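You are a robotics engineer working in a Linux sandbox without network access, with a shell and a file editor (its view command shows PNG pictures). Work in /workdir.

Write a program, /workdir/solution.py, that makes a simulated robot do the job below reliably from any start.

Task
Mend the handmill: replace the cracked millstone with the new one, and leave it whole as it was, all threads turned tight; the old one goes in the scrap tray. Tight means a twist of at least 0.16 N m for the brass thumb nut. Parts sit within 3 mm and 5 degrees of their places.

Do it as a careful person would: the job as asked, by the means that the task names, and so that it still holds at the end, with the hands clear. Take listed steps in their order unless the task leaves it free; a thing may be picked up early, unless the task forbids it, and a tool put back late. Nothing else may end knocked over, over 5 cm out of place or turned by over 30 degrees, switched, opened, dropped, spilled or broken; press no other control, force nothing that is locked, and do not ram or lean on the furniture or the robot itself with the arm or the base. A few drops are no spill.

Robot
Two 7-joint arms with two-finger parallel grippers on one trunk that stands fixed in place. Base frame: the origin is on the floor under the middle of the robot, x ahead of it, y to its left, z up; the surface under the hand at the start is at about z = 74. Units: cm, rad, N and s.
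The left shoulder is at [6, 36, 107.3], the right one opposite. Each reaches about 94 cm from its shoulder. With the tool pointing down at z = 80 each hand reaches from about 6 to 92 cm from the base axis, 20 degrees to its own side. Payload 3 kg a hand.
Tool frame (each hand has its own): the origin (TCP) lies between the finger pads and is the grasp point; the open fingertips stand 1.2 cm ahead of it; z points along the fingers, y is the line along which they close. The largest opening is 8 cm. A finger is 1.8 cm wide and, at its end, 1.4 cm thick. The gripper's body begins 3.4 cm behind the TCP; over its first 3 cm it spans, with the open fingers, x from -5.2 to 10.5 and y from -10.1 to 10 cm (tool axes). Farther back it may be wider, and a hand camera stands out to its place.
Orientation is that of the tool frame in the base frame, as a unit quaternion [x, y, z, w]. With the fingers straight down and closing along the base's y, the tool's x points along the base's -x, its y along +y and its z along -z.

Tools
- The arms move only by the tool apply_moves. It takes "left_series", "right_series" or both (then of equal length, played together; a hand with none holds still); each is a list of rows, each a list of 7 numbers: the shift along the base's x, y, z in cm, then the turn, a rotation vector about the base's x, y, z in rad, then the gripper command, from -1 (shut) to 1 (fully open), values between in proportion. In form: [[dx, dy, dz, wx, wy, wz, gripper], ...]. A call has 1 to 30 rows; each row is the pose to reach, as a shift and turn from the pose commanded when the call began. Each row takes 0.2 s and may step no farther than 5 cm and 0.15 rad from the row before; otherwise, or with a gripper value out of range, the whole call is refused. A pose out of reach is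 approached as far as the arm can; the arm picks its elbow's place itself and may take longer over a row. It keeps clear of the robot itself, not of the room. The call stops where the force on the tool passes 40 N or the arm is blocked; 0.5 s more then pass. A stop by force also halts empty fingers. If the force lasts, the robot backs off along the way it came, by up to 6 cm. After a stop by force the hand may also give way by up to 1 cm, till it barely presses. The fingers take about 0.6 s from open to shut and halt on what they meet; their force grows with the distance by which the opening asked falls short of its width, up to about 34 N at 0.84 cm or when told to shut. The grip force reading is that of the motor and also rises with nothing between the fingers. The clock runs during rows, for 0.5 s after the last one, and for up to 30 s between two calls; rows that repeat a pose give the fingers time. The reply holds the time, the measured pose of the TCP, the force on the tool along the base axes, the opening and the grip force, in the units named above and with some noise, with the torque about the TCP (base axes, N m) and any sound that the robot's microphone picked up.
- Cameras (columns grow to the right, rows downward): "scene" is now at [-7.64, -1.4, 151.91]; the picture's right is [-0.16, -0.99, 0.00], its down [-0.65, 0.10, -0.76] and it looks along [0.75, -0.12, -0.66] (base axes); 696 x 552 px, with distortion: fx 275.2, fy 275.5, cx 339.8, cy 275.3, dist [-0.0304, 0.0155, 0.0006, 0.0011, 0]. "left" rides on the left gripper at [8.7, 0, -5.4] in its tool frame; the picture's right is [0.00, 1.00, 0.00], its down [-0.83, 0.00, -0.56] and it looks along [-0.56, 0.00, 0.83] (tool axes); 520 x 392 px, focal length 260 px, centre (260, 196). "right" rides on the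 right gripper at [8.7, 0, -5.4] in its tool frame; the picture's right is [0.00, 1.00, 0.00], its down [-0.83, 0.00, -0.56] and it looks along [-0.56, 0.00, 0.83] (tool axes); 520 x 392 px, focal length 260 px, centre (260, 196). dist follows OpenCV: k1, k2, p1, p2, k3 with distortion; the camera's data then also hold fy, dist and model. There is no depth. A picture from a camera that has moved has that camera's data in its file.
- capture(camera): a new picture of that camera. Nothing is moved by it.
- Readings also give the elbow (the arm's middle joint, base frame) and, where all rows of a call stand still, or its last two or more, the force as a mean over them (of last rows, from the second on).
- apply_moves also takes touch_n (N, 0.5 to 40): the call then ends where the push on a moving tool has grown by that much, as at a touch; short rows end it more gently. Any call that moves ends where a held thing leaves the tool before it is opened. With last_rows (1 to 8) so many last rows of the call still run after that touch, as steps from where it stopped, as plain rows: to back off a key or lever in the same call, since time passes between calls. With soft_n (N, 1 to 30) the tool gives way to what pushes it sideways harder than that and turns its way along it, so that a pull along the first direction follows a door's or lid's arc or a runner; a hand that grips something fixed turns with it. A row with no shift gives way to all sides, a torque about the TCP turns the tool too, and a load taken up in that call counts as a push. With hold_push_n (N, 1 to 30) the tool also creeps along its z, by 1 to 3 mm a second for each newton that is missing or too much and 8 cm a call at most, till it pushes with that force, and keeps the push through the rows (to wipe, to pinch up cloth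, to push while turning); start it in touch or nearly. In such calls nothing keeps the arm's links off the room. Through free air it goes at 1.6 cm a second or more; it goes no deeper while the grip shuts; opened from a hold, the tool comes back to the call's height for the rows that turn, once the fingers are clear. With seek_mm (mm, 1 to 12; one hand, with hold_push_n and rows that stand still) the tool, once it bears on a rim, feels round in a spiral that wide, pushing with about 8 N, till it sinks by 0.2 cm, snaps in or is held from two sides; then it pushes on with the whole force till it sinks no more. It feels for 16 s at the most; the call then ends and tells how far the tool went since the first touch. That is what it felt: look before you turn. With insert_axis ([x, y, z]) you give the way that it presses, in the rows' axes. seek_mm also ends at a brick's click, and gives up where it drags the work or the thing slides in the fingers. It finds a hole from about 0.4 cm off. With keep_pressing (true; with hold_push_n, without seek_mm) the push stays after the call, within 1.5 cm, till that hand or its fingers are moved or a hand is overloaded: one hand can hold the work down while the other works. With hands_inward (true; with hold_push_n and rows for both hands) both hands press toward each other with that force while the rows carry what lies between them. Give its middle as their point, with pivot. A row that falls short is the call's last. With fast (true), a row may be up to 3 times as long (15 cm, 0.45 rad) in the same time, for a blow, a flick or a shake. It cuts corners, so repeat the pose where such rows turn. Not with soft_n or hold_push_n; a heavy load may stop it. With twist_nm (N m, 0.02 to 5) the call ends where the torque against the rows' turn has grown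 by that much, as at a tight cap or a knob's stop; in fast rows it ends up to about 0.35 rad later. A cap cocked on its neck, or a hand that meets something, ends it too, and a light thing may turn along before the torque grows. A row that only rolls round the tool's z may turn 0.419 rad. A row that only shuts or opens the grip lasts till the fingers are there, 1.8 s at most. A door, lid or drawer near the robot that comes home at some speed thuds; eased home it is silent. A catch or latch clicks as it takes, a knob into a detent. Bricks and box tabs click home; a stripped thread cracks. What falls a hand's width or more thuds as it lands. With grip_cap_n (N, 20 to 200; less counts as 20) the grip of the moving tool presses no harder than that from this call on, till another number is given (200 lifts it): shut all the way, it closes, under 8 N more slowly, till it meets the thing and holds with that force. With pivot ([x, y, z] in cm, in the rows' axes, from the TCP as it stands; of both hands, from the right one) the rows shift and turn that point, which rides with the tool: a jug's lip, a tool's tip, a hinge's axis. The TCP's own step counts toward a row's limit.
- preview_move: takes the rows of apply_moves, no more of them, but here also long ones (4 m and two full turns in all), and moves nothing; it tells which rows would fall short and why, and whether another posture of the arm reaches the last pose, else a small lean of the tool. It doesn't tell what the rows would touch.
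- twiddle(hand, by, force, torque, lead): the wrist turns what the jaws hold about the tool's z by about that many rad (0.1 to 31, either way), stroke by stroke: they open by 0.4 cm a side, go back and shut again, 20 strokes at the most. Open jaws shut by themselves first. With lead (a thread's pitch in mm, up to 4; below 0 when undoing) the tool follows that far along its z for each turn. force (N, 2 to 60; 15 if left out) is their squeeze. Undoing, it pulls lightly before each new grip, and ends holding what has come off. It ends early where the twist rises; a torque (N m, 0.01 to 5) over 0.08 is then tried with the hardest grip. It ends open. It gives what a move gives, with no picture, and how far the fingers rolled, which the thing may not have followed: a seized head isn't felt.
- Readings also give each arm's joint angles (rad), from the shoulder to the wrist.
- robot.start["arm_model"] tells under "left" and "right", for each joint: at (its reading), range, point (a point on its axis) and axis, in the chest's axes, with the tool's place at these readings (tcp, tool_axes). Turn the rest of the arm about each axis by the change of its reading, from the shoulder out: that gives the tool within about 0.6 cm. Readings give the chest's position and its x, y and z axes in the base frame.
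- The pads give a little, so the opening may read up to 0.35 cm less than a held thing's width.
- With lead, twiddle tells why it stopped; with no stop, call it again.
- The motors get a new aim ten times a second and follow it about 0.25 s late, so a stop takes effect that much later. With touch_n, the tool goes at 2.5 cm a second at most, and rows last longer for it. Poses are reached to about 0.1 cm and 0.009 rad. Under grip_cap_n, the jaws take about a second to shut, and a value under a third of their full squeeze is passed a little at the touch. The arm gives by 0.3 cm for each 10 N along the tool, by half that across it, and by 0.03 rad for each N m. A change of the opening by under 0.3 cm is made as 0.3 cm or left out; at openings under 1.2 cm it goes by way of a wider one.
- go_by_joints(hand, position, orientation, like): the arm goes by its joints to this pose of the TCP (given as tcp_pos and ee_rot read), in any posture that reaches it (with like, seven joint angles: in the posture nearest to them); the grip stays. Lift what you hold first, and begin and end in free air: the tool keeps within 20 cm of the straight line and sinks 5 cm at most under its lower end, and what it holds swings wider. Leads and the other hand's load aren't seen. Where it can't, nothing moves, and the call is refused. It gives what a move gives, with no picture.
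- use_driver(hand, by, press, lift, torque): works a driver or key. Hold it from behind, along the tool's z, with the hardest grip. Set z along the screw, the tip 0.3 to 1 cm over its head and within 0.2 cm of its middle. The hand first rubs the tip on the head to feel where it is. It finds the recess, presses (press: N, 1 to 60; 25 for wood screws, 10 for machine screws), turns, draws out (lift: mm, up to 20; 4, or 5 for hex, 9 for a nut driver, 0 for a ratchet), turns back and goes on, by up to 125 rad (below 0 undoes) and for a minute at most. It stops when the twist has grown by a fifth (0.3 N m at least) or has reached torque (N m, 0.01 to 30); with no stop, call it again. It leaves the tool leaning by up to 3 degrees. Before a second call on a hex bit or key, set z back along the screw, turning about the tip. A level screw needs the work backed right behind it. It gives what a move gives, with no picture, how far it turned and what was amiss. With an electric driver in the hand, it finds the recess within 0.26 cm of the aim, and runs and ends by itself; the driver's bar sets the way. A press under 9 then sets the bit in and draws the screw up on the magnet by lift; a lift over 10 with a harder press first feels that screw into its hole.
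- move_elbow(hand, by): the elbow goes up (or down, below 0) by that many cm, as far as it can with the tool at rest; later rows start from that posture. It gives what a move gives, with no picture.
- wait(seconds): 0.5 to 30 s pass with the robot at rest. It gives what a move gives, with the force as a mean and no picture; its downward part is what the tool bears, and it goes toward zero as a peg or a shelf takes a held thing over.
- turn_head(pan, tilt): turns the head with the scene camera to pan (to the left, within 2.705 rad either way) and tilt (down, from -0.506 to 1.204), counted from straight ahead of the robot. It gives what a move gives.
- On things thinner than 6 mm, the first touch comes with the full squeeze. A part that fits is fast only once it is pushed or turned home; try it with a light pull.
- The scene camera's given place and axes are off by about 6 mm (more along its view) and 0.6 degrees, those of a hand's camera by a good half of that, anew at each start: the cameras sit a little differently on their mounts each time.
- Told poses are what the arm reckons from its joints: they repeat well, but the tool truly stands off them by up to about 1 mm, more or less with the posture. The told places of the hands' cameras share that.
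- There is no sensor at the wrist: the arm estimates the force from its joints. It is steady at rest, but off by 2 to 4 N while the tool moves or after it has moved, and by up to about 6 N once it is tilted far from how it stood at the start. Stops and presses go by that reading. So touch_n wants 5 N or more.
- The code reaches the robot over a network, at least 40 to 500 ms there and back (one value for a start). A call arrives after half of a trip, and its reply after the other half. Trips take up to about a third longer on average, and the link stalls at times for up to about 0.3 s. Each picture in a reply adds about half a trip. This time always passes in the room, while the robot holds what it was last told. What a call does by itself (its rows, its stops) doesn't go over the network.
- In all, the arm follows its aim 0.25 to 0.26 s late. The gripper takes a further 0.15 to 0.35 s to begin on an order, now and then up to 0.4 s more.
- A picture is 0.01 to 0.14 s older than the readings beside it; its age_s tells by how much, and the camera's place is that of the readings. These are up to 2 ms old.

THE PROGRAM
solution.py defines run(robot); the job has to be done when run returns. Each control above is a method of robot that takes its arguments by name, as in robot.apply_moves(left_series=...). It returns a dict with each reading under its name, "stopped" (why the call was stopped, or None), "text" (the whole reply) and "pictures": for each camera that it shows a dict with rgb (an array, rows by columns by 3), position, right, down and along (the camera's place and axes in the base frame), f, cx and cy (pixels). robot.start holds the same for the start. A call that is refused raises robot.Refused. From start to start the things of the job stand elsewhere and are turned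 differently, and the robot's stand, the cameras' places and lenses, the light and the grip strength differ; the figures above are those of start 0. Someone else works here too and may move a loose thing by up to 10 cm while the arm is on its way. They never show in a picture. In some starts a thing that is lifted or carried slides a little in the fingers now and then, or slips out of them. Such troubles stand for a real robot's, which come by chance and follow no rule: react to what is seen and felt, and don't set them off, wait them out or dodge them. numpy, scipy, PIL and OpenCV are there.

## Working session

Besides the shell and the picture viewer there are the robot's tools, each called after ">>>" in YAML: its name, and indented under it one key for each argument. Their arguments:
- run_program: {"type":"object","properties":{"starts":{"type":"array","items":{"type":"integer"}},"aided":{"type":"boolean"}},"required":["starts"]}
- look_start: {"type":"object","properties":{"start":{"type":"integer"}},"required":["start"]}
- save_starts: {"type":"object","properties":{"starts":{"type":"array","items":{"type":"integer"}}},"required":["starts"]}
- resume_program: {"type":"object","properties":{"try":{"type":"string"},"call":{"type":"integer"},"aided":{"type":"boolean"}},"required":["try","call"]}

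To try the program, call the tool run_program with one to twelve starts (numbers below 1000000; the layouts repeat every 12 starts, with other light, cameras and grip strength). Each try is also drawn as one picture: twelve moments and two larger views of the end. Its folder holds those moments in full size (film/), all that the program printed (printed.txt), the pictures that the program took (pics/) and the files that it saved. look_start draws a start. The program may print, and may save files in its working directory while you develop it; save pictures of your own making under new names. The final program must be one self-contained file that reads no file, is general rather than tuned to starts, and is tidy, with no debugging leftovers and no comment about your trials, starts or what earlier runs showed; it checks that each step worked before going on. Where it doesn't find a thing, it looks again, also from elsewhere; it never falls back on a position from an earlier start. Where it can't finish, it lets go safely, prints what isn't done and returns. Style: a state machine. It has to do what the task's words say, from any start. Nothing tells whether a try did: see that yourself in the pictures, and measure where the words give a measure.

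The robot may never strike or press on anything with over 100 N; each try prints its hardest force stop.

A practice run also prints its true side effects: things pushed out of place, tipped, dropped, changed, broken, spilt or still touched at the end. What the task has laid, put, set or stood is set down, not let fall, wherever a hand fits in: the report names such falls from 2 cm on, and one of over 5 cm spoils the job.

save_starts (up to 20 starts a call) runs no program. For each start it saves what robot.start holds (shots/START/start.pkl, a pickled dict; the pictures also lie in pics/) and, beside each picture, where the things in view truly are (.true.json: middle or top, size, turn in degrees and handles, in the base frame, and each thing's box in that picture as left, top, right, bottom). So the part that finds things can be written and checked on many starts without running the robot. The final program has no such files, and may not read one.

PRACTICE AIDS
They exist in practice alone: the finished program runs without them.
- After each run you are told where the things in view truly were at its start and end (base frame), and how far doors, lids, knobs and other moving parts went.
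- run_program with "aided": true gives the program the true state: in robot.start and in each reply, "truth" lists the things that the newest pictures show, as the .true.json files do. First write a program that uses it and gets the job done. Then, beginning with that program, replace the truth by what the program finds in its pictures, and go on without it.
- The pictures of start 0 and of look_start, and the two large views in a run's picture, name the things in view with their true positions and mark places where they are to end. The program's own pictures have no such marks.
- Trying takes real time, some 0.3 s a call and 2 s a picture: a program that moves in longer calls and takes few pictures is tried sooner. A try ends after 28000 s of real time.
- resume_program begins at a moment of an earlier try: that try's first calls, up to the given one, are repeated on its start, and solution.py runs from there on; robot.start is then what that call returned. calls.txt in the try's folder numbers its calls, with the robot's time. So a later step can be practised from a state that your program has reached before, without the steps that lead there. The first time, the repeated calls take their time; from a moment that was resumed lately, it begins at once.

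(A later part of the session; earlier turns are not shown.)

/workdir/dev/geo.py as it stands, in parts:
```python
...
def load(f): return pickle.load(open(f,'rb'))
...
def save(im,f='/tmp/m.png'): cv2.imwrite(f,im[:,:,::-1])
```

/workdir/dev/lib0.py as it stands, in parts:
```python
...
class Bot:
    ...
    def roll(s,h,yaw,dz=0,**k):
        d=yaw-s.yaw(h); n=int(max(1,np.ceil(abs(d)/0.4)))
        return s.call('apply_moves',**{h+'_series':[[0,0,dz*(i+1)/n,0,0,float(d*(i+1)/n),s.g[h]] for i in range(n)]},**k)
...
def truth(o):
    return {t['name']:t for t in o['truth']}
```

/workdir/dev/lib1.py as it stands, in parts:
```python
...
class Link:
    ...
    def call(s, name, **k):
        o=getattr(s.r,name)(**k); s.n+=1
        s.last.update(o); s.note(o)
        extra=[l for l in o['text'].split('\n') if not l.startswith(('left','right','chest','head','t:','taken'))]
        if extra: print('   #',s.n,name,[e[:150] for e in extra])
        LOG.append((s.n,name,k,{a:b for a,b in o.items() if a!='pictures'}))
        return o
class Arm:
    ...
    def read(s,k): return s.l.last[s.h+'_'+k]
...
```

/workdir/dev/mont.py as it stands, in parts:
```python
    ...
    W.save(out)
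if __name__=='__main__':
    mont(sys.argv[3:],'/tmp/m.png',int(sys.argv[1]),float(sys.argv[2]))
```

```bash
cd /workdir && sed -i "s/'t:','taken'/'t:','taken','stops so far'/" dev/lib1.py && cat > dev/events.py <<'EOF'
import sys,pickle,numpy as np
from scipy.spatial.transform import Rotation as Rot
np.set_printoptions(suppress=True,precision=1)
def wrap(a): return (a+180)%360-180
for D in sys.argv[1:]:
    print('==',D)
    L=pickle.load(open(D+'/log.pkl','rb')); prev={}
    for n,name,k,o in L:
        if 'left_tcp_pos' not in o: continue
        st=o.get('stopped')
        if st and 'as much as was asked' not in st and 'torque asked' not in st: print(' ',n,'STOP',st[:90])
        for l in o['text'].split('\n'):
            if l.startswith('heard'): print(' ',n,l)
        for t in o.get('truth') or []:
            if 'centre' not in t: continue
            c=np.array(t['centre']); held=None
            for h in('left','right'):
                p=np.array(o[h+'_tcp_pos']); R=Rot.from_quat(o[h+'_ee_rot'])
                lim={'brass':(1.5,3.1),'tin':(4.5,1.8),'woode':(7.5,2.0),'new':(3.5,4.6),'crack':(3.5,4.6)}.get(t['name'].split()[0][:5])
                if lim and np.linalg.norm(c-p)<lim[0] and abs(o[h+'_grip_width']-lim[1])<0.15 and o[h+'_gripper_force']>10:
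                    y=R.apply([0,1,0]); yaw=np.degrees(np.arctan2(-y[0],y[1]))
                    held=(h,Rot.from_euler('z',-yaw,degrees=True).apply(c-p),wrap(t['yaw']-yaw))
            q=prev.get(t['name']); prev[t['name']]=(n,t,held)
            if not q: continue
            nm=t['name'].split()[-1] if 'stone' not in t['name'] else t['name'].split()[0]
            if held and q[2]:
                d=held[1]-q[2][1]; dy=wrap(held[2]-q[2][2]); dt=t['tilt']-q[1]['tilt']
                if np.linalg.norm(d)>0.2 or abs(dy)>2.5 or abs(dt)>1: print(' ',n,nm,'slid',d,'yaw %.0f'%dy,'tilt',t['tilt'],'from',q[1]['centre'],'to',t['centre'])
            elif not held and not q[2] or q[2]:
                if np.linalg.norm(c-q[1]['centre'])>0.5 or abs(t['tilt']-q[1]['tilt'])>3: print(' ',q[0],n,nm,'MOVED' if not q[2] else 'LEFT',q[1]['centre'],q[1]['yaw'],'->',t['centre'],t['yaw'],'tilt',t['tilt'],'L',np.array(o['left_tcp_pos']).round(),'R',np.array(o['right_tcp_pos']).round())
EOF
python3 dev/events.py runs/007* runs/008* | cut -c1-200
```

```text
== runs/007_start3
  91 STOP stopped in row 9 (right hand): the held thing left the tool; the commanded pose is now the
  91 heard: thud
  89 91 hopper LEFT [73.0, -0.1, 94.6] -90.0 -> [59.5, -11.3, 78.1] -90.0 tilt 24 L [ 52.  32. 113.] R [ 59. -36.  97.]
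  93 heard: thud
  91 93 hopper MOVED [59.5, -11.3, 78.1] -90.0 -> [90.4, -7.3, 3.0] 119.0 tilt 63 L [ 52.  32. 113.] R [ 59. -36.  97.]
  93 94 hopper MOVED [90.4, -7.3, 3.0] 119.0 -> [89.0, -5.9, 3.0] 124.0 tilt 63 L [ 52.  32. 113.] R [ 59. -36. 100.]
== runs/007_start7
== runs/008_start0
  108 STOP stopped in row 4 (right hand): the force on the tool passed its limit at 40 N (the reading
  110 111 crank LEFT [65.0, 12.1, 79.3] -90.0 -> [65.0, 12.3, 78.5] -90.0 tilt 7 L [ 52.  32. 113.] R [65.  7. 82.]
  187 189 crank LEFT [72.9, -8.0, 86.1] -90.0 -> [72.9, -7.9, 84.9] -90.0 tilt 0 L [ 52.  32. 113.] R [ 73. -13.  87.]
== runs/008_start1
  124 cracked slid [ 0.  -0.  -0.3] yaw -0 tilt 1 from [73.0, 9.9, 81.2] to [73.0, 9.9, 93.5]
== runs/008_start2
== runs/008_start3
  88 STOP stopped in row 4 (right hand): the force on the tool passed its limit at 101 N (the readin
  86 88 hopper LEFT [81.0, -44.9, 94.6] -90.0 -> [80.7, -45.0, 77.0] -91.0 tilt 0 L [ 52.  32. 113.] R [ 81. -45.  81.]
== runs/008_start4
  104 STOP stopped in row 4 (right hand): the force on the tool passed its limit at 48 N (the reading
  104 crank slid [-0.  -0.   0.3] yaw -0 tilt 0 from [64.9, -16.0, 95.0] to [65.0, -16.0, 80.3]
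  106 107 crank LEFT [65.0, -16.0, 80.3] -90.0 -> [65.0, -15.9, 79.9] -89.0 tilt 5 L [ 52.  32. 113.] R [ 65. -21.  82.]
  122 124 crank MOVED [65.0, -15.9, 79.9] -89.0 -> [64.1, -16.0, 80.1] -91.0 tilt 9 L [ 52.  32. 113.] R [ 70. -30.  79.]
  124 126 crank MOVED [64.1, -16.0, 80.1] -91.0 -> [63.6, -16.0, 80.2] -92.0 tilt 15 L [ 52.  32. 113.] R [ 70. -30.  78.]
  127 STOP stopped in row 1 (right hand): the force on the tool passed its limit at 40 N (the reading
  126 127 crank MOVED [63.6, -16.0, 80.2] -92.0 -> [63.7, -15.9, 80.0] -94.0 tilt 9 L [ 52.  32. 113.] R [ 70. -30.  78.]
  126 127 tray MOVED [70.7, -30.0, 75.3] -89.0 -> [72.1, -29.9, 75.3] -88.0 tilt 0 L [ 52.  32. 113.] R [ 70. -30.  78.]
  127 128 crank MOVED [63.7, -15.9, 80.0] -94.0 -> [64.3, -15.8, 79.9] -94.0 tilt 5 L [ 52.  32. 113.] R [ 70. -30.  84.]
  168 STOP stopped in row 2 (right hand): the force on the tool passed its limit at 40 N (the reading
  183 185 crank LEFT [73.0, -3.0, 86.5] -90.0 -> [73.1, -2.9, 84.9] -88.0 tilt 0 L [ 52.  32. 113.] R [73. -8. 87.]
  215 STOP stopped in row 2 (right hand): the force on the tool passed its limit at 44 N (the reading
  215 216 cracked MOVED [70.4, -29.8, 76.6] -91.0 -> [71.6, -28.7, 76.6] -84.0 tilt 0 L [ 52.  32. 113.] R [ 79. -17.  78.]
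  215 216 tray MOVED [72.3, -29.8, 75.3] -89.0 -> [73.6, -28.3, 75.3] -81.0 tilt 0 L [ 52.  32. 113.] R [ 79. -17.  78.]
== runs/008_start5
  112 STOP stopped in row 4 (right hand): the force on the tool passed its limit at 40 N (the reading
  112 crank slid [-0.   0.   0.4] yaw -0 tilt 0 from [81.0, -26.9, 95.0] to [81.0, -27.0, 80.3]
  114 115 crank LEFT [81.1, -27.0, 80.3] -90.0 -> [81.3, -26.8, 79.2] -94.0 tilt 14 L [ 52.  32. 113.] R [ 81. -32.  82.]
  189 191 crank LEFT [73.1, -13.0, 86.5] -89.0 -> [73.0, -13.0, 84.9] -90.0 tilt 0 L [ 52.  32. 113.] R [ 73. -18.  87.]
  194 196 hopper MOVED [65.0, -27.0, 77.0] -90.0 -> [63.5, -26.6, 77.1] -90.0 tilt 4 L [ 52.  32. 113.] R [ 65. -27.  84.]
  196 198 hopper MOVED [63.5, -26.6, 77.1] -90.0 -> [59.3, -25.7, 77.0] -90.0 tilt 0 L [ 52.  32. 113.] R [ 65. -27.  79.]
```

```bash
mkdir -p /workdir/src && cd /workdir/dev && python3 -c "
from geo import *
p=load('../runs/005_start3/c2.pkl')['pic']; print(p['position'])
q=load('../runs/002_start3/a3.pkl')['pic']; print(q['position'])
import glob
print([f.split('/')[-1][:-4] for f in sorted(glob.glob('../runs/008_start2/*.pkl'))])
f=sorted(glob.glob('../runs/008_start2/*cal.pkl'))
ims=[load(x)['pic']['rgb'] for x in f]
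save(np.vstack([np.hstack(ims[:3]),np.hstack(ims[3:])]))
"
```

```text
[ 5.486e+01 -4.000e-02  8.750e+01]
[ 63.76  -0.14 105.18]
['003_survey', '006_survey', '008_cal', '010_cal', '012_cal', '017_cal', '019_cal', '021_cal', '068_lifted', '071_carried', '073_low', '077_parked', '080_hopper', '086_grip', '088_lifted', '090_carried', '092_low', '096_parked', '099_crank', '105_grip', '107_lifted', '109_carried', '111_low', '115_parked', '119_old', '122_old', '125_grip', '127_lifted', '129_carried', '131_low', '135_parked', '140_survey', '143_new', '145_new', '147_new', '150_grip', '152_lifted', '154_carried', '160_over', '163_in', '167_fitted', '172_find', '174_find', '179_grip', '181_lifted', '183_carried', '185_carried', '189_over', '191_in', '194_fitted', '196_find', '198_find', '201_grip', '203_lifted', '205_carried', '207_over', '209_in', '212_fitted', '214_find', '216_find', '219_grip', '221_lifted', '225_carried', '229_in', '265_tight', '267_tight', '270_end', 'log']
```

View /tmp/m.png

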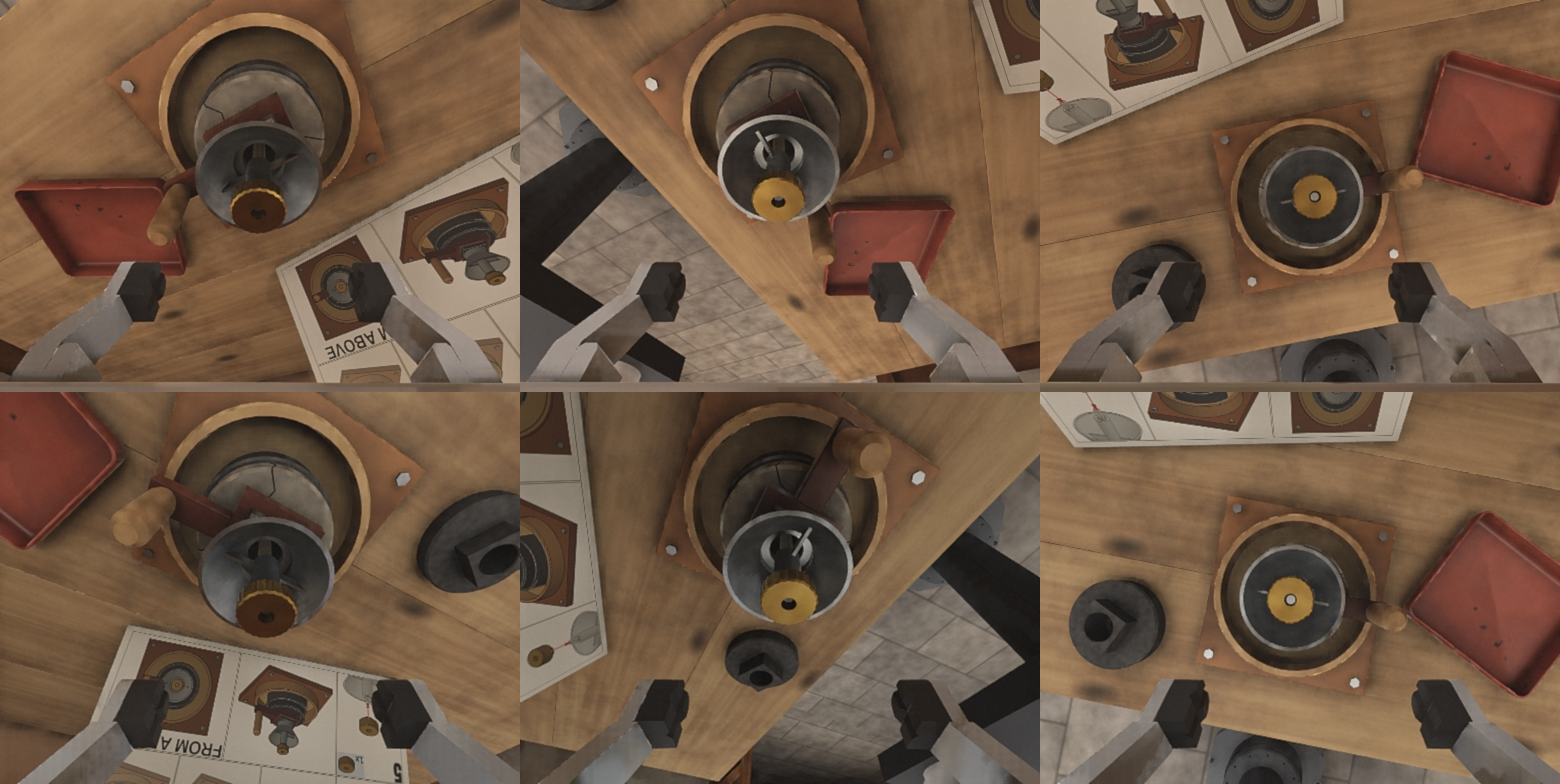

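```bash
cd /workdir && cat > src/a_geometry.py <<'EOF'
import itertools

import cv2
import numpy as np
from scipy import ndimage
from scipy.spatial.transform import Rotation

# ---------------------------------------------------------------- poses

UP = np.array([0.0, 0.0, 1.0])


def pose(shift=(0, 0, 0), turn=(0, 0, 0)):
    """A 4 x 4 pose from a shift and a rotation vector."""
    T = np.eye(4)
    T[:3, :3] = cv2.Rodrigues(np.array(turn, float))[0]
    T[:3, 3] = shift
    return T


def level(x, y, z, yaw=0.0):
    return pose((x, y, z), (0, 0, yaw))


def inverse(T):
    return np.linalg.inv(T)


def apply(T, points):
    return np.asarray(points, float) @ T[:3, :3].T + T[:3, 3]


def moved(T, shift=(0, 0, 0), turn=(0, 0, 0)):
    """T shifted, and turned about its own origin, both in the base's axes."""
    return pose(T[:3, 3] + shift, turn) @ pose(-T[:3, 3]) @ T


def difference(A, B):
    """The shift and the turn (base axes) that lead from A to B."""
    return B[:3, 3] - A[:3, 3], Rotation.from_matrix(B[:3, :3] @ A[:3, :3].T).as_rotvec()


def norm(v):
    return np.linalg.norm(v, axis=-1)


def unit(v):
    return v / np.maximum(norm(v), 1e-9)[..., None]


def wrap(angle, period=2 * np.pi):
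    return (angle + period / 2) % period - period / 2


def yaw_of(T):
    return np.arctan2(T[1, 0] - T[0, 1], T[0, 0] + T[1, 1])


def tilt_of(T):
    return np.arccos(np.clip(T[2, 2], -1, 1))


def tool_pose(position, yaw, lean=0.0):
    """Fingers down; at yaw 0 the camera is on the robot's side, and a lean raises it."""
    return pose(position, (0, 0, yaw)) @ pose(turn=(0, np.pi + lean, 0))


# ---------------------------------------------------------------- shapes

class Prism:
    """A convex piece between two level polygons, with another such piece as its hole."""

    def __init__(self, bottom, top, hole=None):
        self.bottom, self.top, self.hole = bottom, top, hole
        sides = unit(np.cross(np.roll(bottom, -1, 0) - bottom, top - bottom))
        self.normals = np.vstack([sides, UP, -UP])
        self.offsets = np.r_[(sides * bottom).sum(1), top[0, 2], -bottom[0, 2]]

    def distance(self, points):
        d = (points @ self.normals.T - self.offsets).max(1)
        return d if self.hole is None else np.maximum(d, -self.hole.distance(points))

    def span(self, eye, rays):
        """Where rays from the eye enter and leave the piece, as parts of their length."""
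        rate = rays @ self.normals.T + 1e-12
        t = (self.offsets - self.normals @ eye) / rate
        return np.where(rate < 0, t, 0).max(1), np.where(rate > 0, t, 1).min(1)

    def hides(self, eye, points):
        rays = points - eye
        enter, leave = self.span(eye, rays)
        inside = leave - enter
        if self.hole is not None:
            a, b = self.hole.span(eye, rays)
            inside -= np.maximum(np.minimum(b, leave) - np.maximum(a, enter), 0)
        return inside * norm(rays) > 0.02

    def edges(self, eye):
        """Both ends of the rim edges, and of the upright edges that are sharp or on the outline."""
        facing = self.normals[:-2] @ eye > self.offsets[:-2]
        upright = (facing != np.roll(facing, 1)) | (len(facing) == 4)
        return (np.vstack([self.bottom, self.top, self.bottom[upright]]),
                np.vstack([np.roll(self.bottom, -1, 0), np.roll(self.top, -1, 0), self.top[upright]]))


def drum(radius, z0, z1, bore=None, at=(0, 0)):
    """A cylinder, or with a pair of radii a cone."""
    r0, r1 = np.broadcast_to(radius, 2)
    angles = np.linspace(0, 2 * np.pi, int(16 + 4 * r1), endpoint=False)
    circle = np.c_[np.cos(angles), np.sin(angles), 0 * angles]
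    hole = None if bore is None else drum(bore, z0 - 0.005, z1 + 0.005, at=at)
    return Prism(r0 * circle + (*at, z0), r1 * circle + (*at, z1), hole)


def block(x0, x1, y0, y1, z0, z1, hole=None):
    corners = np.array([(x0, y0, 0), (x1, y0, 0), (x1, y1, 0), (x0, y1, 0)], float)
    return Prism(corners + z0 * UP, corners + z1 * UP, hole)


def slab(half_x, half_y, z0, z1, hole=None):
    return block(-half_x, half_x, -half_y, half_y, z0, z1, hole)


def along(starts, ends, spacing):
    """Evenly spread points on a set of edges, with the edges' directions."""
    length = np.r_[0, np.cumsum(norm(ends - starts))]
    s = np.arange(spacing / 2, length[-1], spacing)
    i = np.searchsorted(length, s) - 1
    way = unit(ends - starts)[i]
    return starts[i] + way * (s - length[i])[:, None], way


class Shape:
    """A rigid body made of prisms."""

    def __init__(self, *pieces):
        self.pieces = pieces
        self.corners = np.vstack([np.vstack([p.bottom, p.top]) for p in pieces])
        self.middle = (self.corners.min(0) + self.corners.max(0)) / 2
        self.radius = norm(self.corners - self.middle).max()

    def distance(self, points):
        return np.min([p.distance(points) for p in self.pieces], 0)

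    def hides(self, eye, points):
        near = norm(np.cross(unit(points - eye), self.middle - eye)) <= self.radius
        hidden = np.zeros(len(points), bool)
        for piece in self.pieces:
            rest = near & ~hidden
            if rest.any():
                hidden[rest] = piece.hides(eye, points[rest])
        return hidden

    def edges(self, eye, spacing):
        """Points and directions of the edges that can be seen from the eye."""
        pairs = [q.edges(eye) for p in self.pieces for q in (p, p.hole) if q is not None]
        points, ways = along(*map(np.vstack, zip(*pairs)), spacing)
        seen = ~self.hides(eye, points)
        return points[seen], ways[seen]


EOF
cat > src/b_models.py <<'EOF'
# Each shape has its origin at its foot, on the mill's axis; x points along the crank.
FRAME = Shape(slab(11.0, 11.0, 0, 2.0), drum(9.4, 2.0, 5.0, bore=8.6), drum(5.8, 2.0, 5.0),
              drum(0.5, 5.0, 14.9), drum(0.4, 14.9, 16.0),
              *[drum(0.55, 2.0, 2.3, at=(x, y)) for x in (-9.4, 9.4) for y in (-9.4, 9.4)])
STONE = Shape(drum(5.6, 0, 2.2, bore=0.65), slab(2.3, 2.3, 2.2, 4.4, drum(1.8, 2.195, 4.405)))
CRANK = Shape(slab(3.3, 3.3, 0, 1.4, slab(2.4, 2.4, -0.005, 1.405)), block(3.3, 9.2, -1.1, 1.1, 0, 1.2),
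              drum(1.0, 1.2, 7.1, at=(8, 0)), drum((1.0, 0.55), 7.1, 7.5, at=(8, 0)))
HOPPER = Shape(drum(1.7, 0, 0.6, bore=1.4), drum(2.1, 0.6, 1.6, bore=1.4), drum((2.1, 4.2), 1.6, 4.4, bore=(1.85, 3.95)),
               drum(0.9, 2.0, 6.0, bore=0.58), slab(3.0, 0.1, 3.0, 3.4))
NUT = Shape(drum(0.75, 0, 0.5, bore=0.4), drum(1.6, 0.5, 1.7, bore=0.4))
TRAY = Shape(slab(9.0, 8.0, 0, 2.6, slab(8.7, 7.7, 0.4, 2.605)))


def fingers(opening):
    """Both fingers in the tool's frame."""
    a = opening / 2
    return Shape(block(-0.9, 0.9, a, a + 1.4, -1.2, 1.2), block(-0.9, 0.9, -a - 1.4, -a, -1.2, 1.2),
                 block(-1.1, 1.1, a, a + 2.7, -3.6, -1.2), block(-1.1, 1.1, -a - 2.7, -a, -3.6, -1.2))


EOF
cat > src/c_vision.py <<'EOF'
# ---------------------------------------------------------------- seeing

def sample(image, pixels):
    """The image's values at pixel positions (rows by columns by 2); zero outside it."""
    return cv2.remap(image, pixels.astype(np.float32), None, cv2.INTER_LINEAR)


class View:
    """One picture of a hand's camera, with where that camera and its hand stood."""

    def __init__(self, picture, mount, tool, opening):
        self.rgb, self.f = picture["rgb"], picture["f"]
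        self.centre = np.array([picture["cx"], picture["cy"]]) - 0.5
        self.told = np.eye(4)
        self.told[:3] = np.transpose([picture[k] for k in ("right", "down", "along", "position")])
        self.camera = self.told @ mount
        self.tool, self.fingers = tool, fingers(opening)
        smooth = cv2.GaussianBlur(np.log(self.rgb.astype(np.float32) + 15), (0, 0), 0.7)
        self.slopes = [cv2.Scharr(smooth, -1, *d, scale=1 / 32) for d in ((1, 0), (0, 1))]
        self.grain = np.median(norm(self.slopes[0]))

    def project(self, points, camera=None):
        p = apply(inverse(self.camera if camera is None else camera), points)
        return self.centre + self.f * p[..., :2] / np.maximum(p[..., 2:], 1e-3)

    def covers(self, points, border=4):
        p = self.project(points)
        return ((p > border) & (p < np.array(self.rgb.shape[1::-1]) - 1 - border)).all(-1)

    def outline(self, shape, T, others, spacing=3.5):
        """The visible edge points of a shape at T: in its own frame, as pixels, and their normals."""
        eye = self.camera[:3, 3]
        own_eye = apply(inverse(T), eye)
        points, ways = shape.edges(own_eye, spacing * norm(own_eye - shape.middle) / self.f)
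        world = apply(T, points)
        seen = self.covers(world)
        for other, P in [*others, (self.fingers, self.tool)]:
            back = inverse(P)
            seen[seen] = ~other.hides(apply(back, eye), apply(back, world[seen]))
        pixels = self.project(world[seen])
        run = unit(self.project(apply(T, points[seen] + 0.01 * ways[seen])) - pixels)
        return points[seen], pixels, run[:, ::-1] * (-1, 1)

    def crossings(self, pixels, normals, reach):
        """Offsets and strengths (0 to 1) of the picture's edges on each pixel's normal."""
        steps = np.arange(-reach - 1, reach + 1.5)
        lines = pixels[:, None] + steps[:, None] * normals[:, None]
        run = (normals[:, ::-1] * (1, -1))[:, None]
        gx, gy = (sum(sample(s, lines + k * run) for k in (-1.7, 0, 1.7)) / 3 for s in self.slopes)
        nx, ny = normals.T[..., None, None]
        across, beside = norm(gx * nx + gy * ny), norm(gx * ny - gy * nx)
        before, here, after = across[:, :-2], across[:, 1:-1], across[:, 2:]
        peak = (here > before) & (here >= after)
        offsets = steps[1:-1] + peak * 0.5 * (after - before) / (2 * here - before - after + 1e-9)
        contrast = np.maximum(here - 2 * beside[:, 1:-1], 0) ** 2
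        return offsets, peak * contrast / (contrast + (1.5 * self.grain + 0.015) ** 2)


def fit(views, arrange, spread, blurs, others=()):
    """Lay model edges onto picture edges.

    arrange(x) gives the (shape, pose) pairs and a change of the camera's mount for the
    unknowns x, whose likely sizes are in spread. Edges are matched ever more narrowly,
    within each of the blurs (pixels) in turn. Returns x and the share of the model's
    edges that the pictures bear out.
    """
    spread = np.array(spread, float)
    x, support = np.zeros(len(spread)), 0.0
    cameras = [view.camera for view in views]
    for blur in blurs:
        trials = [arrange(x + dx) for dx in np.vstack([0 * x, 1e-4 * np.eye(len(x))])]
        things, change = trials[0]
        found = []
        for view, camera in zip(views, cameras):
            view.camera = camera @ change
            for i, (shape, T) in enumerate(things):
                points, pixels, normals = view.outline(shape, T, [*things[:i], *things[i + 1:], *others])
                if len(points):
                    rates = [((view.project(apply(t[i][1], points), camera @ c) - pixels) * normals).sum(1)
                             for t, c in trials[1:]]
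                    found.append((np.transpose(rates) / 1e-4, *view.crossings(pixels, normals, int(3 * blur + 2))))
            view.camera = camera
        if not found:
            return x, 0.0
        J, offsets, strengths = map(np.vstack, zip(*found))
        dx = np.zeros(len(x))
        for _ in range(8):
            weights = strengths * np.exp(-0.5 * ((offsets - (J @ dx)[:, None]) / blur) ** 2)
            support = weights.max(1).mean()
            weights /= weights.sum(1, keepdims=True) + 0.3
            prior = (2 * blur / spread) ** 2
            dx = np.linalg.solve(J.T * weights.sum(1) @ J + np.diag(prior),
                                 J.T @ (weights * offsets).sum(1) - prior * x)
        x = x + dx
    return x, support


EOF
cat > dev/data.py <<'EOF'
import glob,pickle,time,sys
import numpy as np
np.set_printoptions(suppress=True,precision=2,linewidth=200)
for f in sorted(glob.glob('/workdir/src/[a-c]_*.py')): exec(open(f).read())
NAMES={'brass thumb nut':'NUT','tin handmill hopper':'HOPPER','wooden handmill crank':'CRANK','cracked millstone':'STONE','new millstone':'STONE','scrap tray':'TRAY'}
def truepose(t):
    sh=globals()[NAMES[t['name']]]
    return sh,level(*t['centre'],np.radians(t['yaw']))@pose(-sh.middle)
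def load(f,mount=np.eye(4)):
    d=pickle.load(open(f,'rb')); h=d['hand']; r=d['read']
    v=View(d['pic'],mount[h] if isinstance(mount,dict) else mount,pose(r[h+'_tcp_pos'],Rotation.from_quat(r[h+'_ee_rot']).as_rotvec()),r[h+'_grip_width'])
    v.hand=h; v.truth={t['name']:t for t in d['truth'] or []}; v.file=f
    return v
def overlay(v,things,scale=2,crop=None,gamma=0.7):
    im=cv2.resize((255*(v.rgb/255.)**gamma).astype(np.uint8),None,fx=scale,fy=scale,interpolation=cv2.INTER_CUBIC)
    for i,(s,T) in enumerate(things):
        _,px,_=v.outline(s,T,things[:i]+things[i+1:])
        for p in (px+0.5)*scale-0.5: cv2.circle(im,(int(round(p[0]*8)),int(round(p[1]*8))),6,[(0,255,0),(0,255,255),(255,0,255),(255,255,0),(0,0,255)][i%5],-1,cv2.LINE_AA,3)
    if crop: im=im[int(crop[1]*scale):int(crop[3]*scale),int(crop[0]*scale):int(crop[2]*scale)]
    return im
def sheet(ims,cols,f='/tmp/m.png'):
    while len(ims)%cols: ims=ims+[0*ims[0]]
    cv2.imwrite(f,np.vstack([np.hstack(ims[i:i+cols]) for i in range(0,len(ims),cols)])[:,:,::-1])
def whole(M): return [(FRAME,M),(STONE,M@level(0,0,5)),(CRANK,M@level(0,0,7.2)),(HOPPER,M@level(0,0,8.8)),(NUT,M@level(0,0,14.9))]
EOF
cd dev && cat > t1.py <<'EOF'
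from data import *
vs=[load(f) for f in sorted(glob.glob('../runs/008_start2/*cal.pkl'))][:3]
M=level(73,0,74,-np.pi/2)
t=time.time()
x,s=fit(vs,lambda x:(whole(M)[1:],pose(x[:3],x[3:])),[.4]*3+[.008]*3,[6,4,2,1,0.7],[(FRAME,M)])
print(x[:3],x[3:]*57.3,s,time.time()-t)
for v in vs: v.camera=v.told@pose(x[:3],x[3:])
sheet([overlay(v,whole(M),2,(110,0,410,300)) for v in vs],3)
EOF
python3 t1.py
```

```text
[ 0.11  0.1  -1.39] [-0.38 -0.15  0.3 ] 0.3753674799932768 0.2536814212799072
```

View /tmp/m.png

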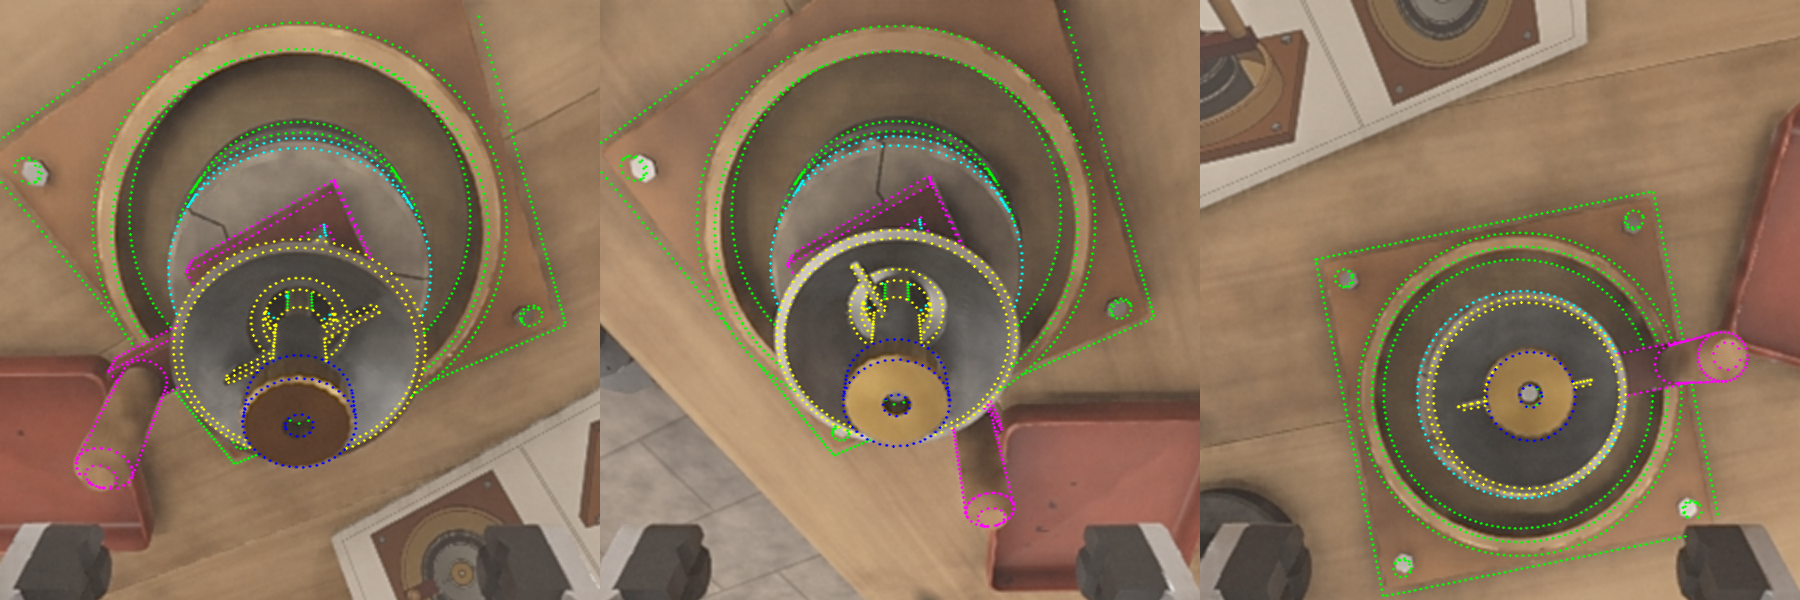

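```bash
cd /workdir/dev && cat > dims.py <<'EOF'
from data import *
D=dict(base=11.0,baseh=2.0,ro=9.45,ri=8.55,rh=5.2,bed=5.8,bedh=5.0,sp=0.5,sph=14.9,th=0.4,top=16.0,bolt=0.6,bp=9.4,bh=0.3,floor=2.2,
 disc=5.6,dh=2.2,boss=2.3,eye=1.8,fo=3.3,fi=2.4,fh=1.4,aw=1.1,ah=1.2,ae=9.2,hr=1.0,hx=8.,hs=7.1,ht=0.55,
 nb=1.4,neck=2.1,nh=1.6,rim=4.2,rimh=4.4,b0=1.85,b1=3.95,sl=0.9,s0=2.0,sb=0.58,wl=3.0,ww=0.1,w0=2.8,w1=3.4,
 col=0.75,ch=0.5,nr=1.6,nbore=0.4,tx=9.0,ty=8.0,tw=0.3,thh=2.6)
def build(d):
    g=type('g',(),d)
    return dict(FRAME=Shape(slab(g.base,g.base,0,g.baseh),drum(g.ro,g.baseh,g.rh,bore=g.ri),drum(g.bed,g.baseh,g.bedh),drum(g.sp,5,g.sph),drum(g.th,g.sph,g.top),*[drum(g.bolt,g.baseh,g.baseh+g.bh,at=(x,y)) for x in(-g.bp,g.bp) for y in(-g.bp,g.bp)]),
    STONE=Shape(drum(g.disc,0,g.dh,bore=0.65),slab(g.boss,g.boss,g.dh,4.4,drum(g.eye,g.dh-.005,4.405))),
    CRANK=Shape(slab(g.fo,g.fo,0,g.fh,slab(g.fi,g.fi,-.005,g.fh+.005)),block(g.fo,g.ae,-g.aw,g.aw,0,g.ah),drum(g.hr,g.ah,g.hs,at=(g.hx,0)),drum((g.hr,g.ht),g.hs,7.5,at=(g.hx,0))),
    HOPPER=Shape(drum(1.7,0,0.6,bore=g.nb),drum(g.neck,0.6,g.nh,bore=g.nb),drum((g.neck,g.rim),g.nh,g.rimh,bore=(g.b0,g.b1)),drum(g.sl,g.s0,6.0,bore=g.sb),slab(g.wl,g.ww,g.w0,g.w1)),
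    NUT=Shape(drum(g.col,0,g.ch,bore=g.nbore),drum(g.nr,g.ch,1.7,bore=g.nbore)),
    TRAY=Shape(slab(g.tx,g.ty,0,g.thh,slab(g.tx-g.tw,g.ty-g.tw,0.4,g.thh+.005))))
_drum=drum
def drum(radius,z0,z1,bore=None,at=(0,0)):
    r0,r1=np.broadcast_to(radius,2); a=np.linspace(0,2*np.pi,48,endpoint=False); c=np.c_[np.cos(a),np.sin(a),0*a]
    return Prism(r0*c+(*at,z0),r1*c+(*at,z1),None if bore is None else drum(bore,z0-.005,z1+.005,at=at))
def verts(sh): return np.vstack([np.vstack([q.bottom,q.top]) for p in sh.pieces for q in(p,p.hole) if q is not None])
def edgeidx(sh,eye):
    I=[];J=[];o=0
    for p in sh.pieces:
        for q in(p,p.hole):
            if q is None: continue
            n=len(q.bottom);i=np.arange(n); f=q.normals[:-2]@eye>q.offsets[:-2]; u=i[(f!=np.roll(f,1))|(n==4)]
            I+=[o+i,o+n+i,o+u];J+=[o+(i+1)%n,o+n+(i+1)%n,o+n+u];o+=2*n
    return np.concatenate(I),np.concatenate(J)
if __name__=='__main__':
  runs=['007_start7','008_start0','008_start1','008_start2','008_start4','008_start5']
  data=[];cams={}
  for r in runs:
    fs=sorted(glob.glob(f'../runs/{r}/[0-9]*.pkl'))
    c=pickle.load(open(f'../runs/{r}/log.pkl','rb'))[0][3]['truth']; c=[t for t in c if 'nut' in t['name']][0]['centre']; M=level(c[0],c[1],74,-np.pi/2)
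    for h in('left','right'):
        vs=[v for v in map(load,[f for f in fs if 'cal' in f]) if v.hand==h]
        x,s=fit(vs,lambda x:(whole(M),pose(x[:3],x[3:])),[.4,.4,.8]+[.008]*3,[8,6,4,2,1,0.7]); print(r,h,x[:3],x[3:]*57.3,round(s,2),vs[0].f); cams[r,h]=np.r_[x,0]
    for f in fs:
        tag=f.split('_')[-1][:-4]
        if tag not in('cal','hopper','crank','old','new','fitted','find','end','parked'): continue
        v=load(f); th=[('FRAME',M)]
        for n,t in v.truth.items():
            if n in NAMES and t['tilt']==0:
                T=truepose(t)[1]
                if norm(T[:2,3]-M[:2,3])<0.5:
                    z={'STONE':5,'CRANK':7.2,'HOPPER':8.8,'NUT':14.87}[NAMES[n]]
                    if tag in('fitted','end'): T[2,3]=74+z
                    else: T=M@level(0,0,z)
                elif abs(T[2,3]-74)<0.2: T[2,3]=74
                th.append((NAMES[n],T))
        data.append((r,v,th,v.f))
  keys=list(D); ck=list(cams); nd=len(keys)
  for blur in [3,2,1.5,1,1,0.7,0.7]:
    S=build(D); V={k:verts(s) for k,s in S.items()}; dV={k:[] for k in S}
    for key in keys:
        S2=build({**D,key:D[key]+1e-3})
        for k in S: dV[k].append((verts(S2[k])-V[k]))
    N=nd+7*len(ck); A=np.zeros((N,N)); b=np.zeros(N); sup=[]
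    for r,v,th,f0 in data:
        c=cams[r,v.hand]; v.camera=v.told@pose(c[:3],c[3:6]); v.f=f0*(1+c[6]); eye=v.camera[:3,3]; o=nd+7*ck.index((r,v.hand))
        for k,T in th:
            e=apply(inverse(T),eye); I,Jx=edgeidx(S[k],e); L=np.r_[0,np.cumsum(norm(V[k][Jx]-V[k][I]))]; sp=4*norm(e)/v.f; s=np.arange(sp/2,L[-1],sp); i=np.searchsorted(L,s)-1; t=((s-L[i])/(L[i+1]-L[i]))[:,None]; I,Jx=I[i],Jx[i]
            P=V[k][I]*(1-t)+V[k][Jx]*t; W=apply(T,P); seen=v.covers(W)
            for k2,T2 in th: seen[seen]=~S[k2].hides(apply(inverse(T2),eye),apply(inverse(T2),W[seen]))
            seen[seen]=~v.fingers.hides(apply(inverse(v.tool),eye),apply(inverse(v.tool),W[seen]))
            if seen.sum()<10: continue
            I,Jx,t,P,W=I[seen],Jx[seen],t[seen],P[seen],W[seen]; px=v.project(W); run=unit(v.project(apply(T,P+0.01*unit(V[k][Jx]-V[k][I])))-px); n=run[:,::-1]*(-1,1)
            J=np.zeros((len(P),N))
            for j,d in enumerate(dV[k]):
                if d.any(): J[:,j]=((v.project(apply(T,P+d[I]*(1-t)+d[Jx]*t))-px)*n).sum(1)/1e-3
            for j in range(6):
                c2=c.copy(); c2[j]+=1e-4; J[:,o+j]=((v.project(W,v.told@pose(c2[:3],c2[3:6]))-px)*n).sum(1)/1e-4
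            J[:,o+6]=((px-v.centre)*n).sum(1)
            off,st=v.crossings(px,n,int(3*blur+2)); w=st*np.exp(-.5*(off/blur)**2); sup.append(w.max(1)); w/=w.sum(1,keepdims=True)+.3
            A+=J.T*w.sum(1)@J; b+=J.T@(w*off).sum(1)
    pr=np.r_[np.ones(nd)*200,np.tile([10,10,5,1e4,1e4,1e4,1e4],len(ck))]
    dx=1.3*np.linalg.solve(A+np.diag(pr),b)
    for j,k in enumerate(keys): D[k]+=dx[j]
    for j,k in enumerate(ck): cams[k]=cams[k]+dx[nd+7*j:nd+7*j+7]
    print(blur,np.concatenate(sup).mean(),flush=True)
  print({k:round(float(x),2) for k,x in D.items()})
  for k,c in cams.items(): print(k,c[:3],c[3:6]*57.3,'f%% %.2f'%(c[6]*100))
  pickle.dump((D,cams),open('dims.pkl','wb'))
EOF
time python3 dims.py
```

```text
007_start7 left [ 0.01  0.14 -0.07] [-0.23  0.3  -0.01] 0.33 259.8
007_start7 right [-0.02 -0.27  0.33] [-0.14  0.19 -0.47] 0.29 259.8
008_start0 left [-0.36  0.04  0.05] [-0.38  0.47 -0.22] 0.33 259.8
008_start0 right [ 0.54  0.04 -0.06] [-0.26 -0.18 -0.37] 0.35 259.8
008_start1 left [ 0.04  0.11 -0.83] [-0.69 -0.22  0.22] 0.3 259.8
008_start1 right [-0.11  0.12 -0.14] [-0.12 -0.05  0.06] 0.28 259.8
008_start2 left [ 0.18  0.18 -1.81] [-0.45 -0.16 -0.07] 0.34 259.8
008_start2 right [-0.34 -0.29  0.06] [ 0.21 -0.03  0.32] 0.28 259.8
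008_start4 left [ 0.42 -0.01 -0.4 ] [-0.37 -0.5  -0.25] 0.32 259.8
008_start4 right [-0.06 -0.02 -0.1 ] [-0.29  0.13 -0.07] 0.3 259.8
008_start5 left [ 0.09 -0.03 -1.17] [-0.66 -0.22  0.76] 0.29 259.8
008_start5 right [-0.31 -0.13 -0.21] [-0.08  0.13 -0.54] 0.31 259.8
3 0.6527789451709884
2 0.6156928564173051
1.5 0.5840430487521091
1 0.509889736078448
1 0.5338854780824542
0.7 0.44355944598194985
0.7 0.44929257664860794
{'base': 10.77, 'baseh': 1.48, 'ro': 9.39, 'ri': 8.6, 'rh': 4.24, 'bed': 5.82, 'bedh': 4.97, 'sp': 0.5, 'sph': 14.71, 'th': 0.41, 'top': 15.81, 'bolt': 0.53, 'bp': 9.21, 'bh': 0.47, 'floor': 2.2, 'disc': 5.6, 'dh': 1.91, 'boss': 2.3, 'eye': 1.71, 'fo': 3.3, 'fi': 2.37, 'fh': 1.33, 'aw': 1.06, 'ah': 1.33, 'ae': 9.18, 'hr': 0.99, 'hx': 8.02, 'hs': 6.94, 'ht': 0.6, 'nb': 1.35, 'neck': 2.14, 'nh': 1.22, 'rim': 4.21, 'rimh': 4.58, 'b0': 1.81, 'b1': 3.92, 'sl': 0.88, 's0': 2.35, 'sb': 0.55, 'wl': 3.1, 'ww': 0.01, 'w0': 3.21, 'w1': 3.21, 'col': 0.75, 'ch': 0.48, 'nr': 1.53, 'nbore': 0.4, 'tx': 8.88, 'ty': 7.79, 'tw': 0.06, 'thh': 2.48}
('007_start7', 'left') [-0.04  0.24  0.16] [0.22 0.4  0.35] f% -0.02
('007_start7', 'right') [ 0.21 -0.02  0.34] [ 0.53 -0.54  0.1 ] f% -0.27
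('008_start0', 'left') [-0.16  0.04  0.36] [-0.19  0.16  0.04] f% 1.08
('008_start0', 'right') [0.45 0.15 0.19] [ 0.17 -0.07 -0.2 ] f% 0.24
('008_start1', 'left') [-0.    0.25 -0.43] [0.02 0.02 0.17] f% 0.07
('008_start1', 'right') [-0.17  0.24  0.12] [0.4  0.09 0.36] f% 0.12
('008_start2', 'left') [ 0.18  0.24 -1.47] [-0.08 -0.26  0.09] f% 0.73
('008_start2', 'right') [-0.32 -0.39  0.19] [ 0.2  -0.18  0.12] f% 0.16
('008_start4', 'left') [ 0.23 -0.02 -0.  ] [ 0.01 -0.11  0.13] f% -0.24
('008_start4', 'right') [0.06 0.01 0.2 ] [ 0.14 -0.18 -0.09] f% 0.02
('008_start5', 'left') [ 0.16  0.14 -0.67] [ 0.27 -0.12  0.2 ] f% -0.76
('008_start5', 'right') [-0.35 -0.13  0.03] [-0.15  0.03  0.04] f% 0.42
real	0m37.117s
user	1m2.567s
sys	0m1.062s
```

```bash
cd /workdir/dev && cat > t2.py <<'EOF'
from dims import *
D,cams=pickle.load(open('dims.pkl','rb')); S=build(D)
ims=[]
for r,n,crop in [('008_start2','147_new',(110,40,410,340)),('008_start2','160_over',(110,40,410,340)),('008_start2','122_old',(160,100,360,300)),('008_start2','198_find',(160,90,360,290)),('008_start2','205_carried',(110,90,410,390)),('008_start2','135_parked',(80,10,440,370))]:
    v=load(f'../runs/{r}/{n}.pkl'); c=cams[r,v.hand]; v.camera=v.told@pose(c[:3],c[3:6]); v.f*=1+c[6]
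    th=[(S['FRAME'],level(73,0,74,-np.pi/2))]+[(S[NAMES[k]],truepose(t)[1]) for k,t in v.truth.items() if k in NAMES]
    ims.append(cv2.resize(overlay(v,th,560/(crop[2]-crop[0]),crop,0.55),(560,560)))
sheet(ims,3)
EOF
python3 t2.py
```

```text
(no output)
```

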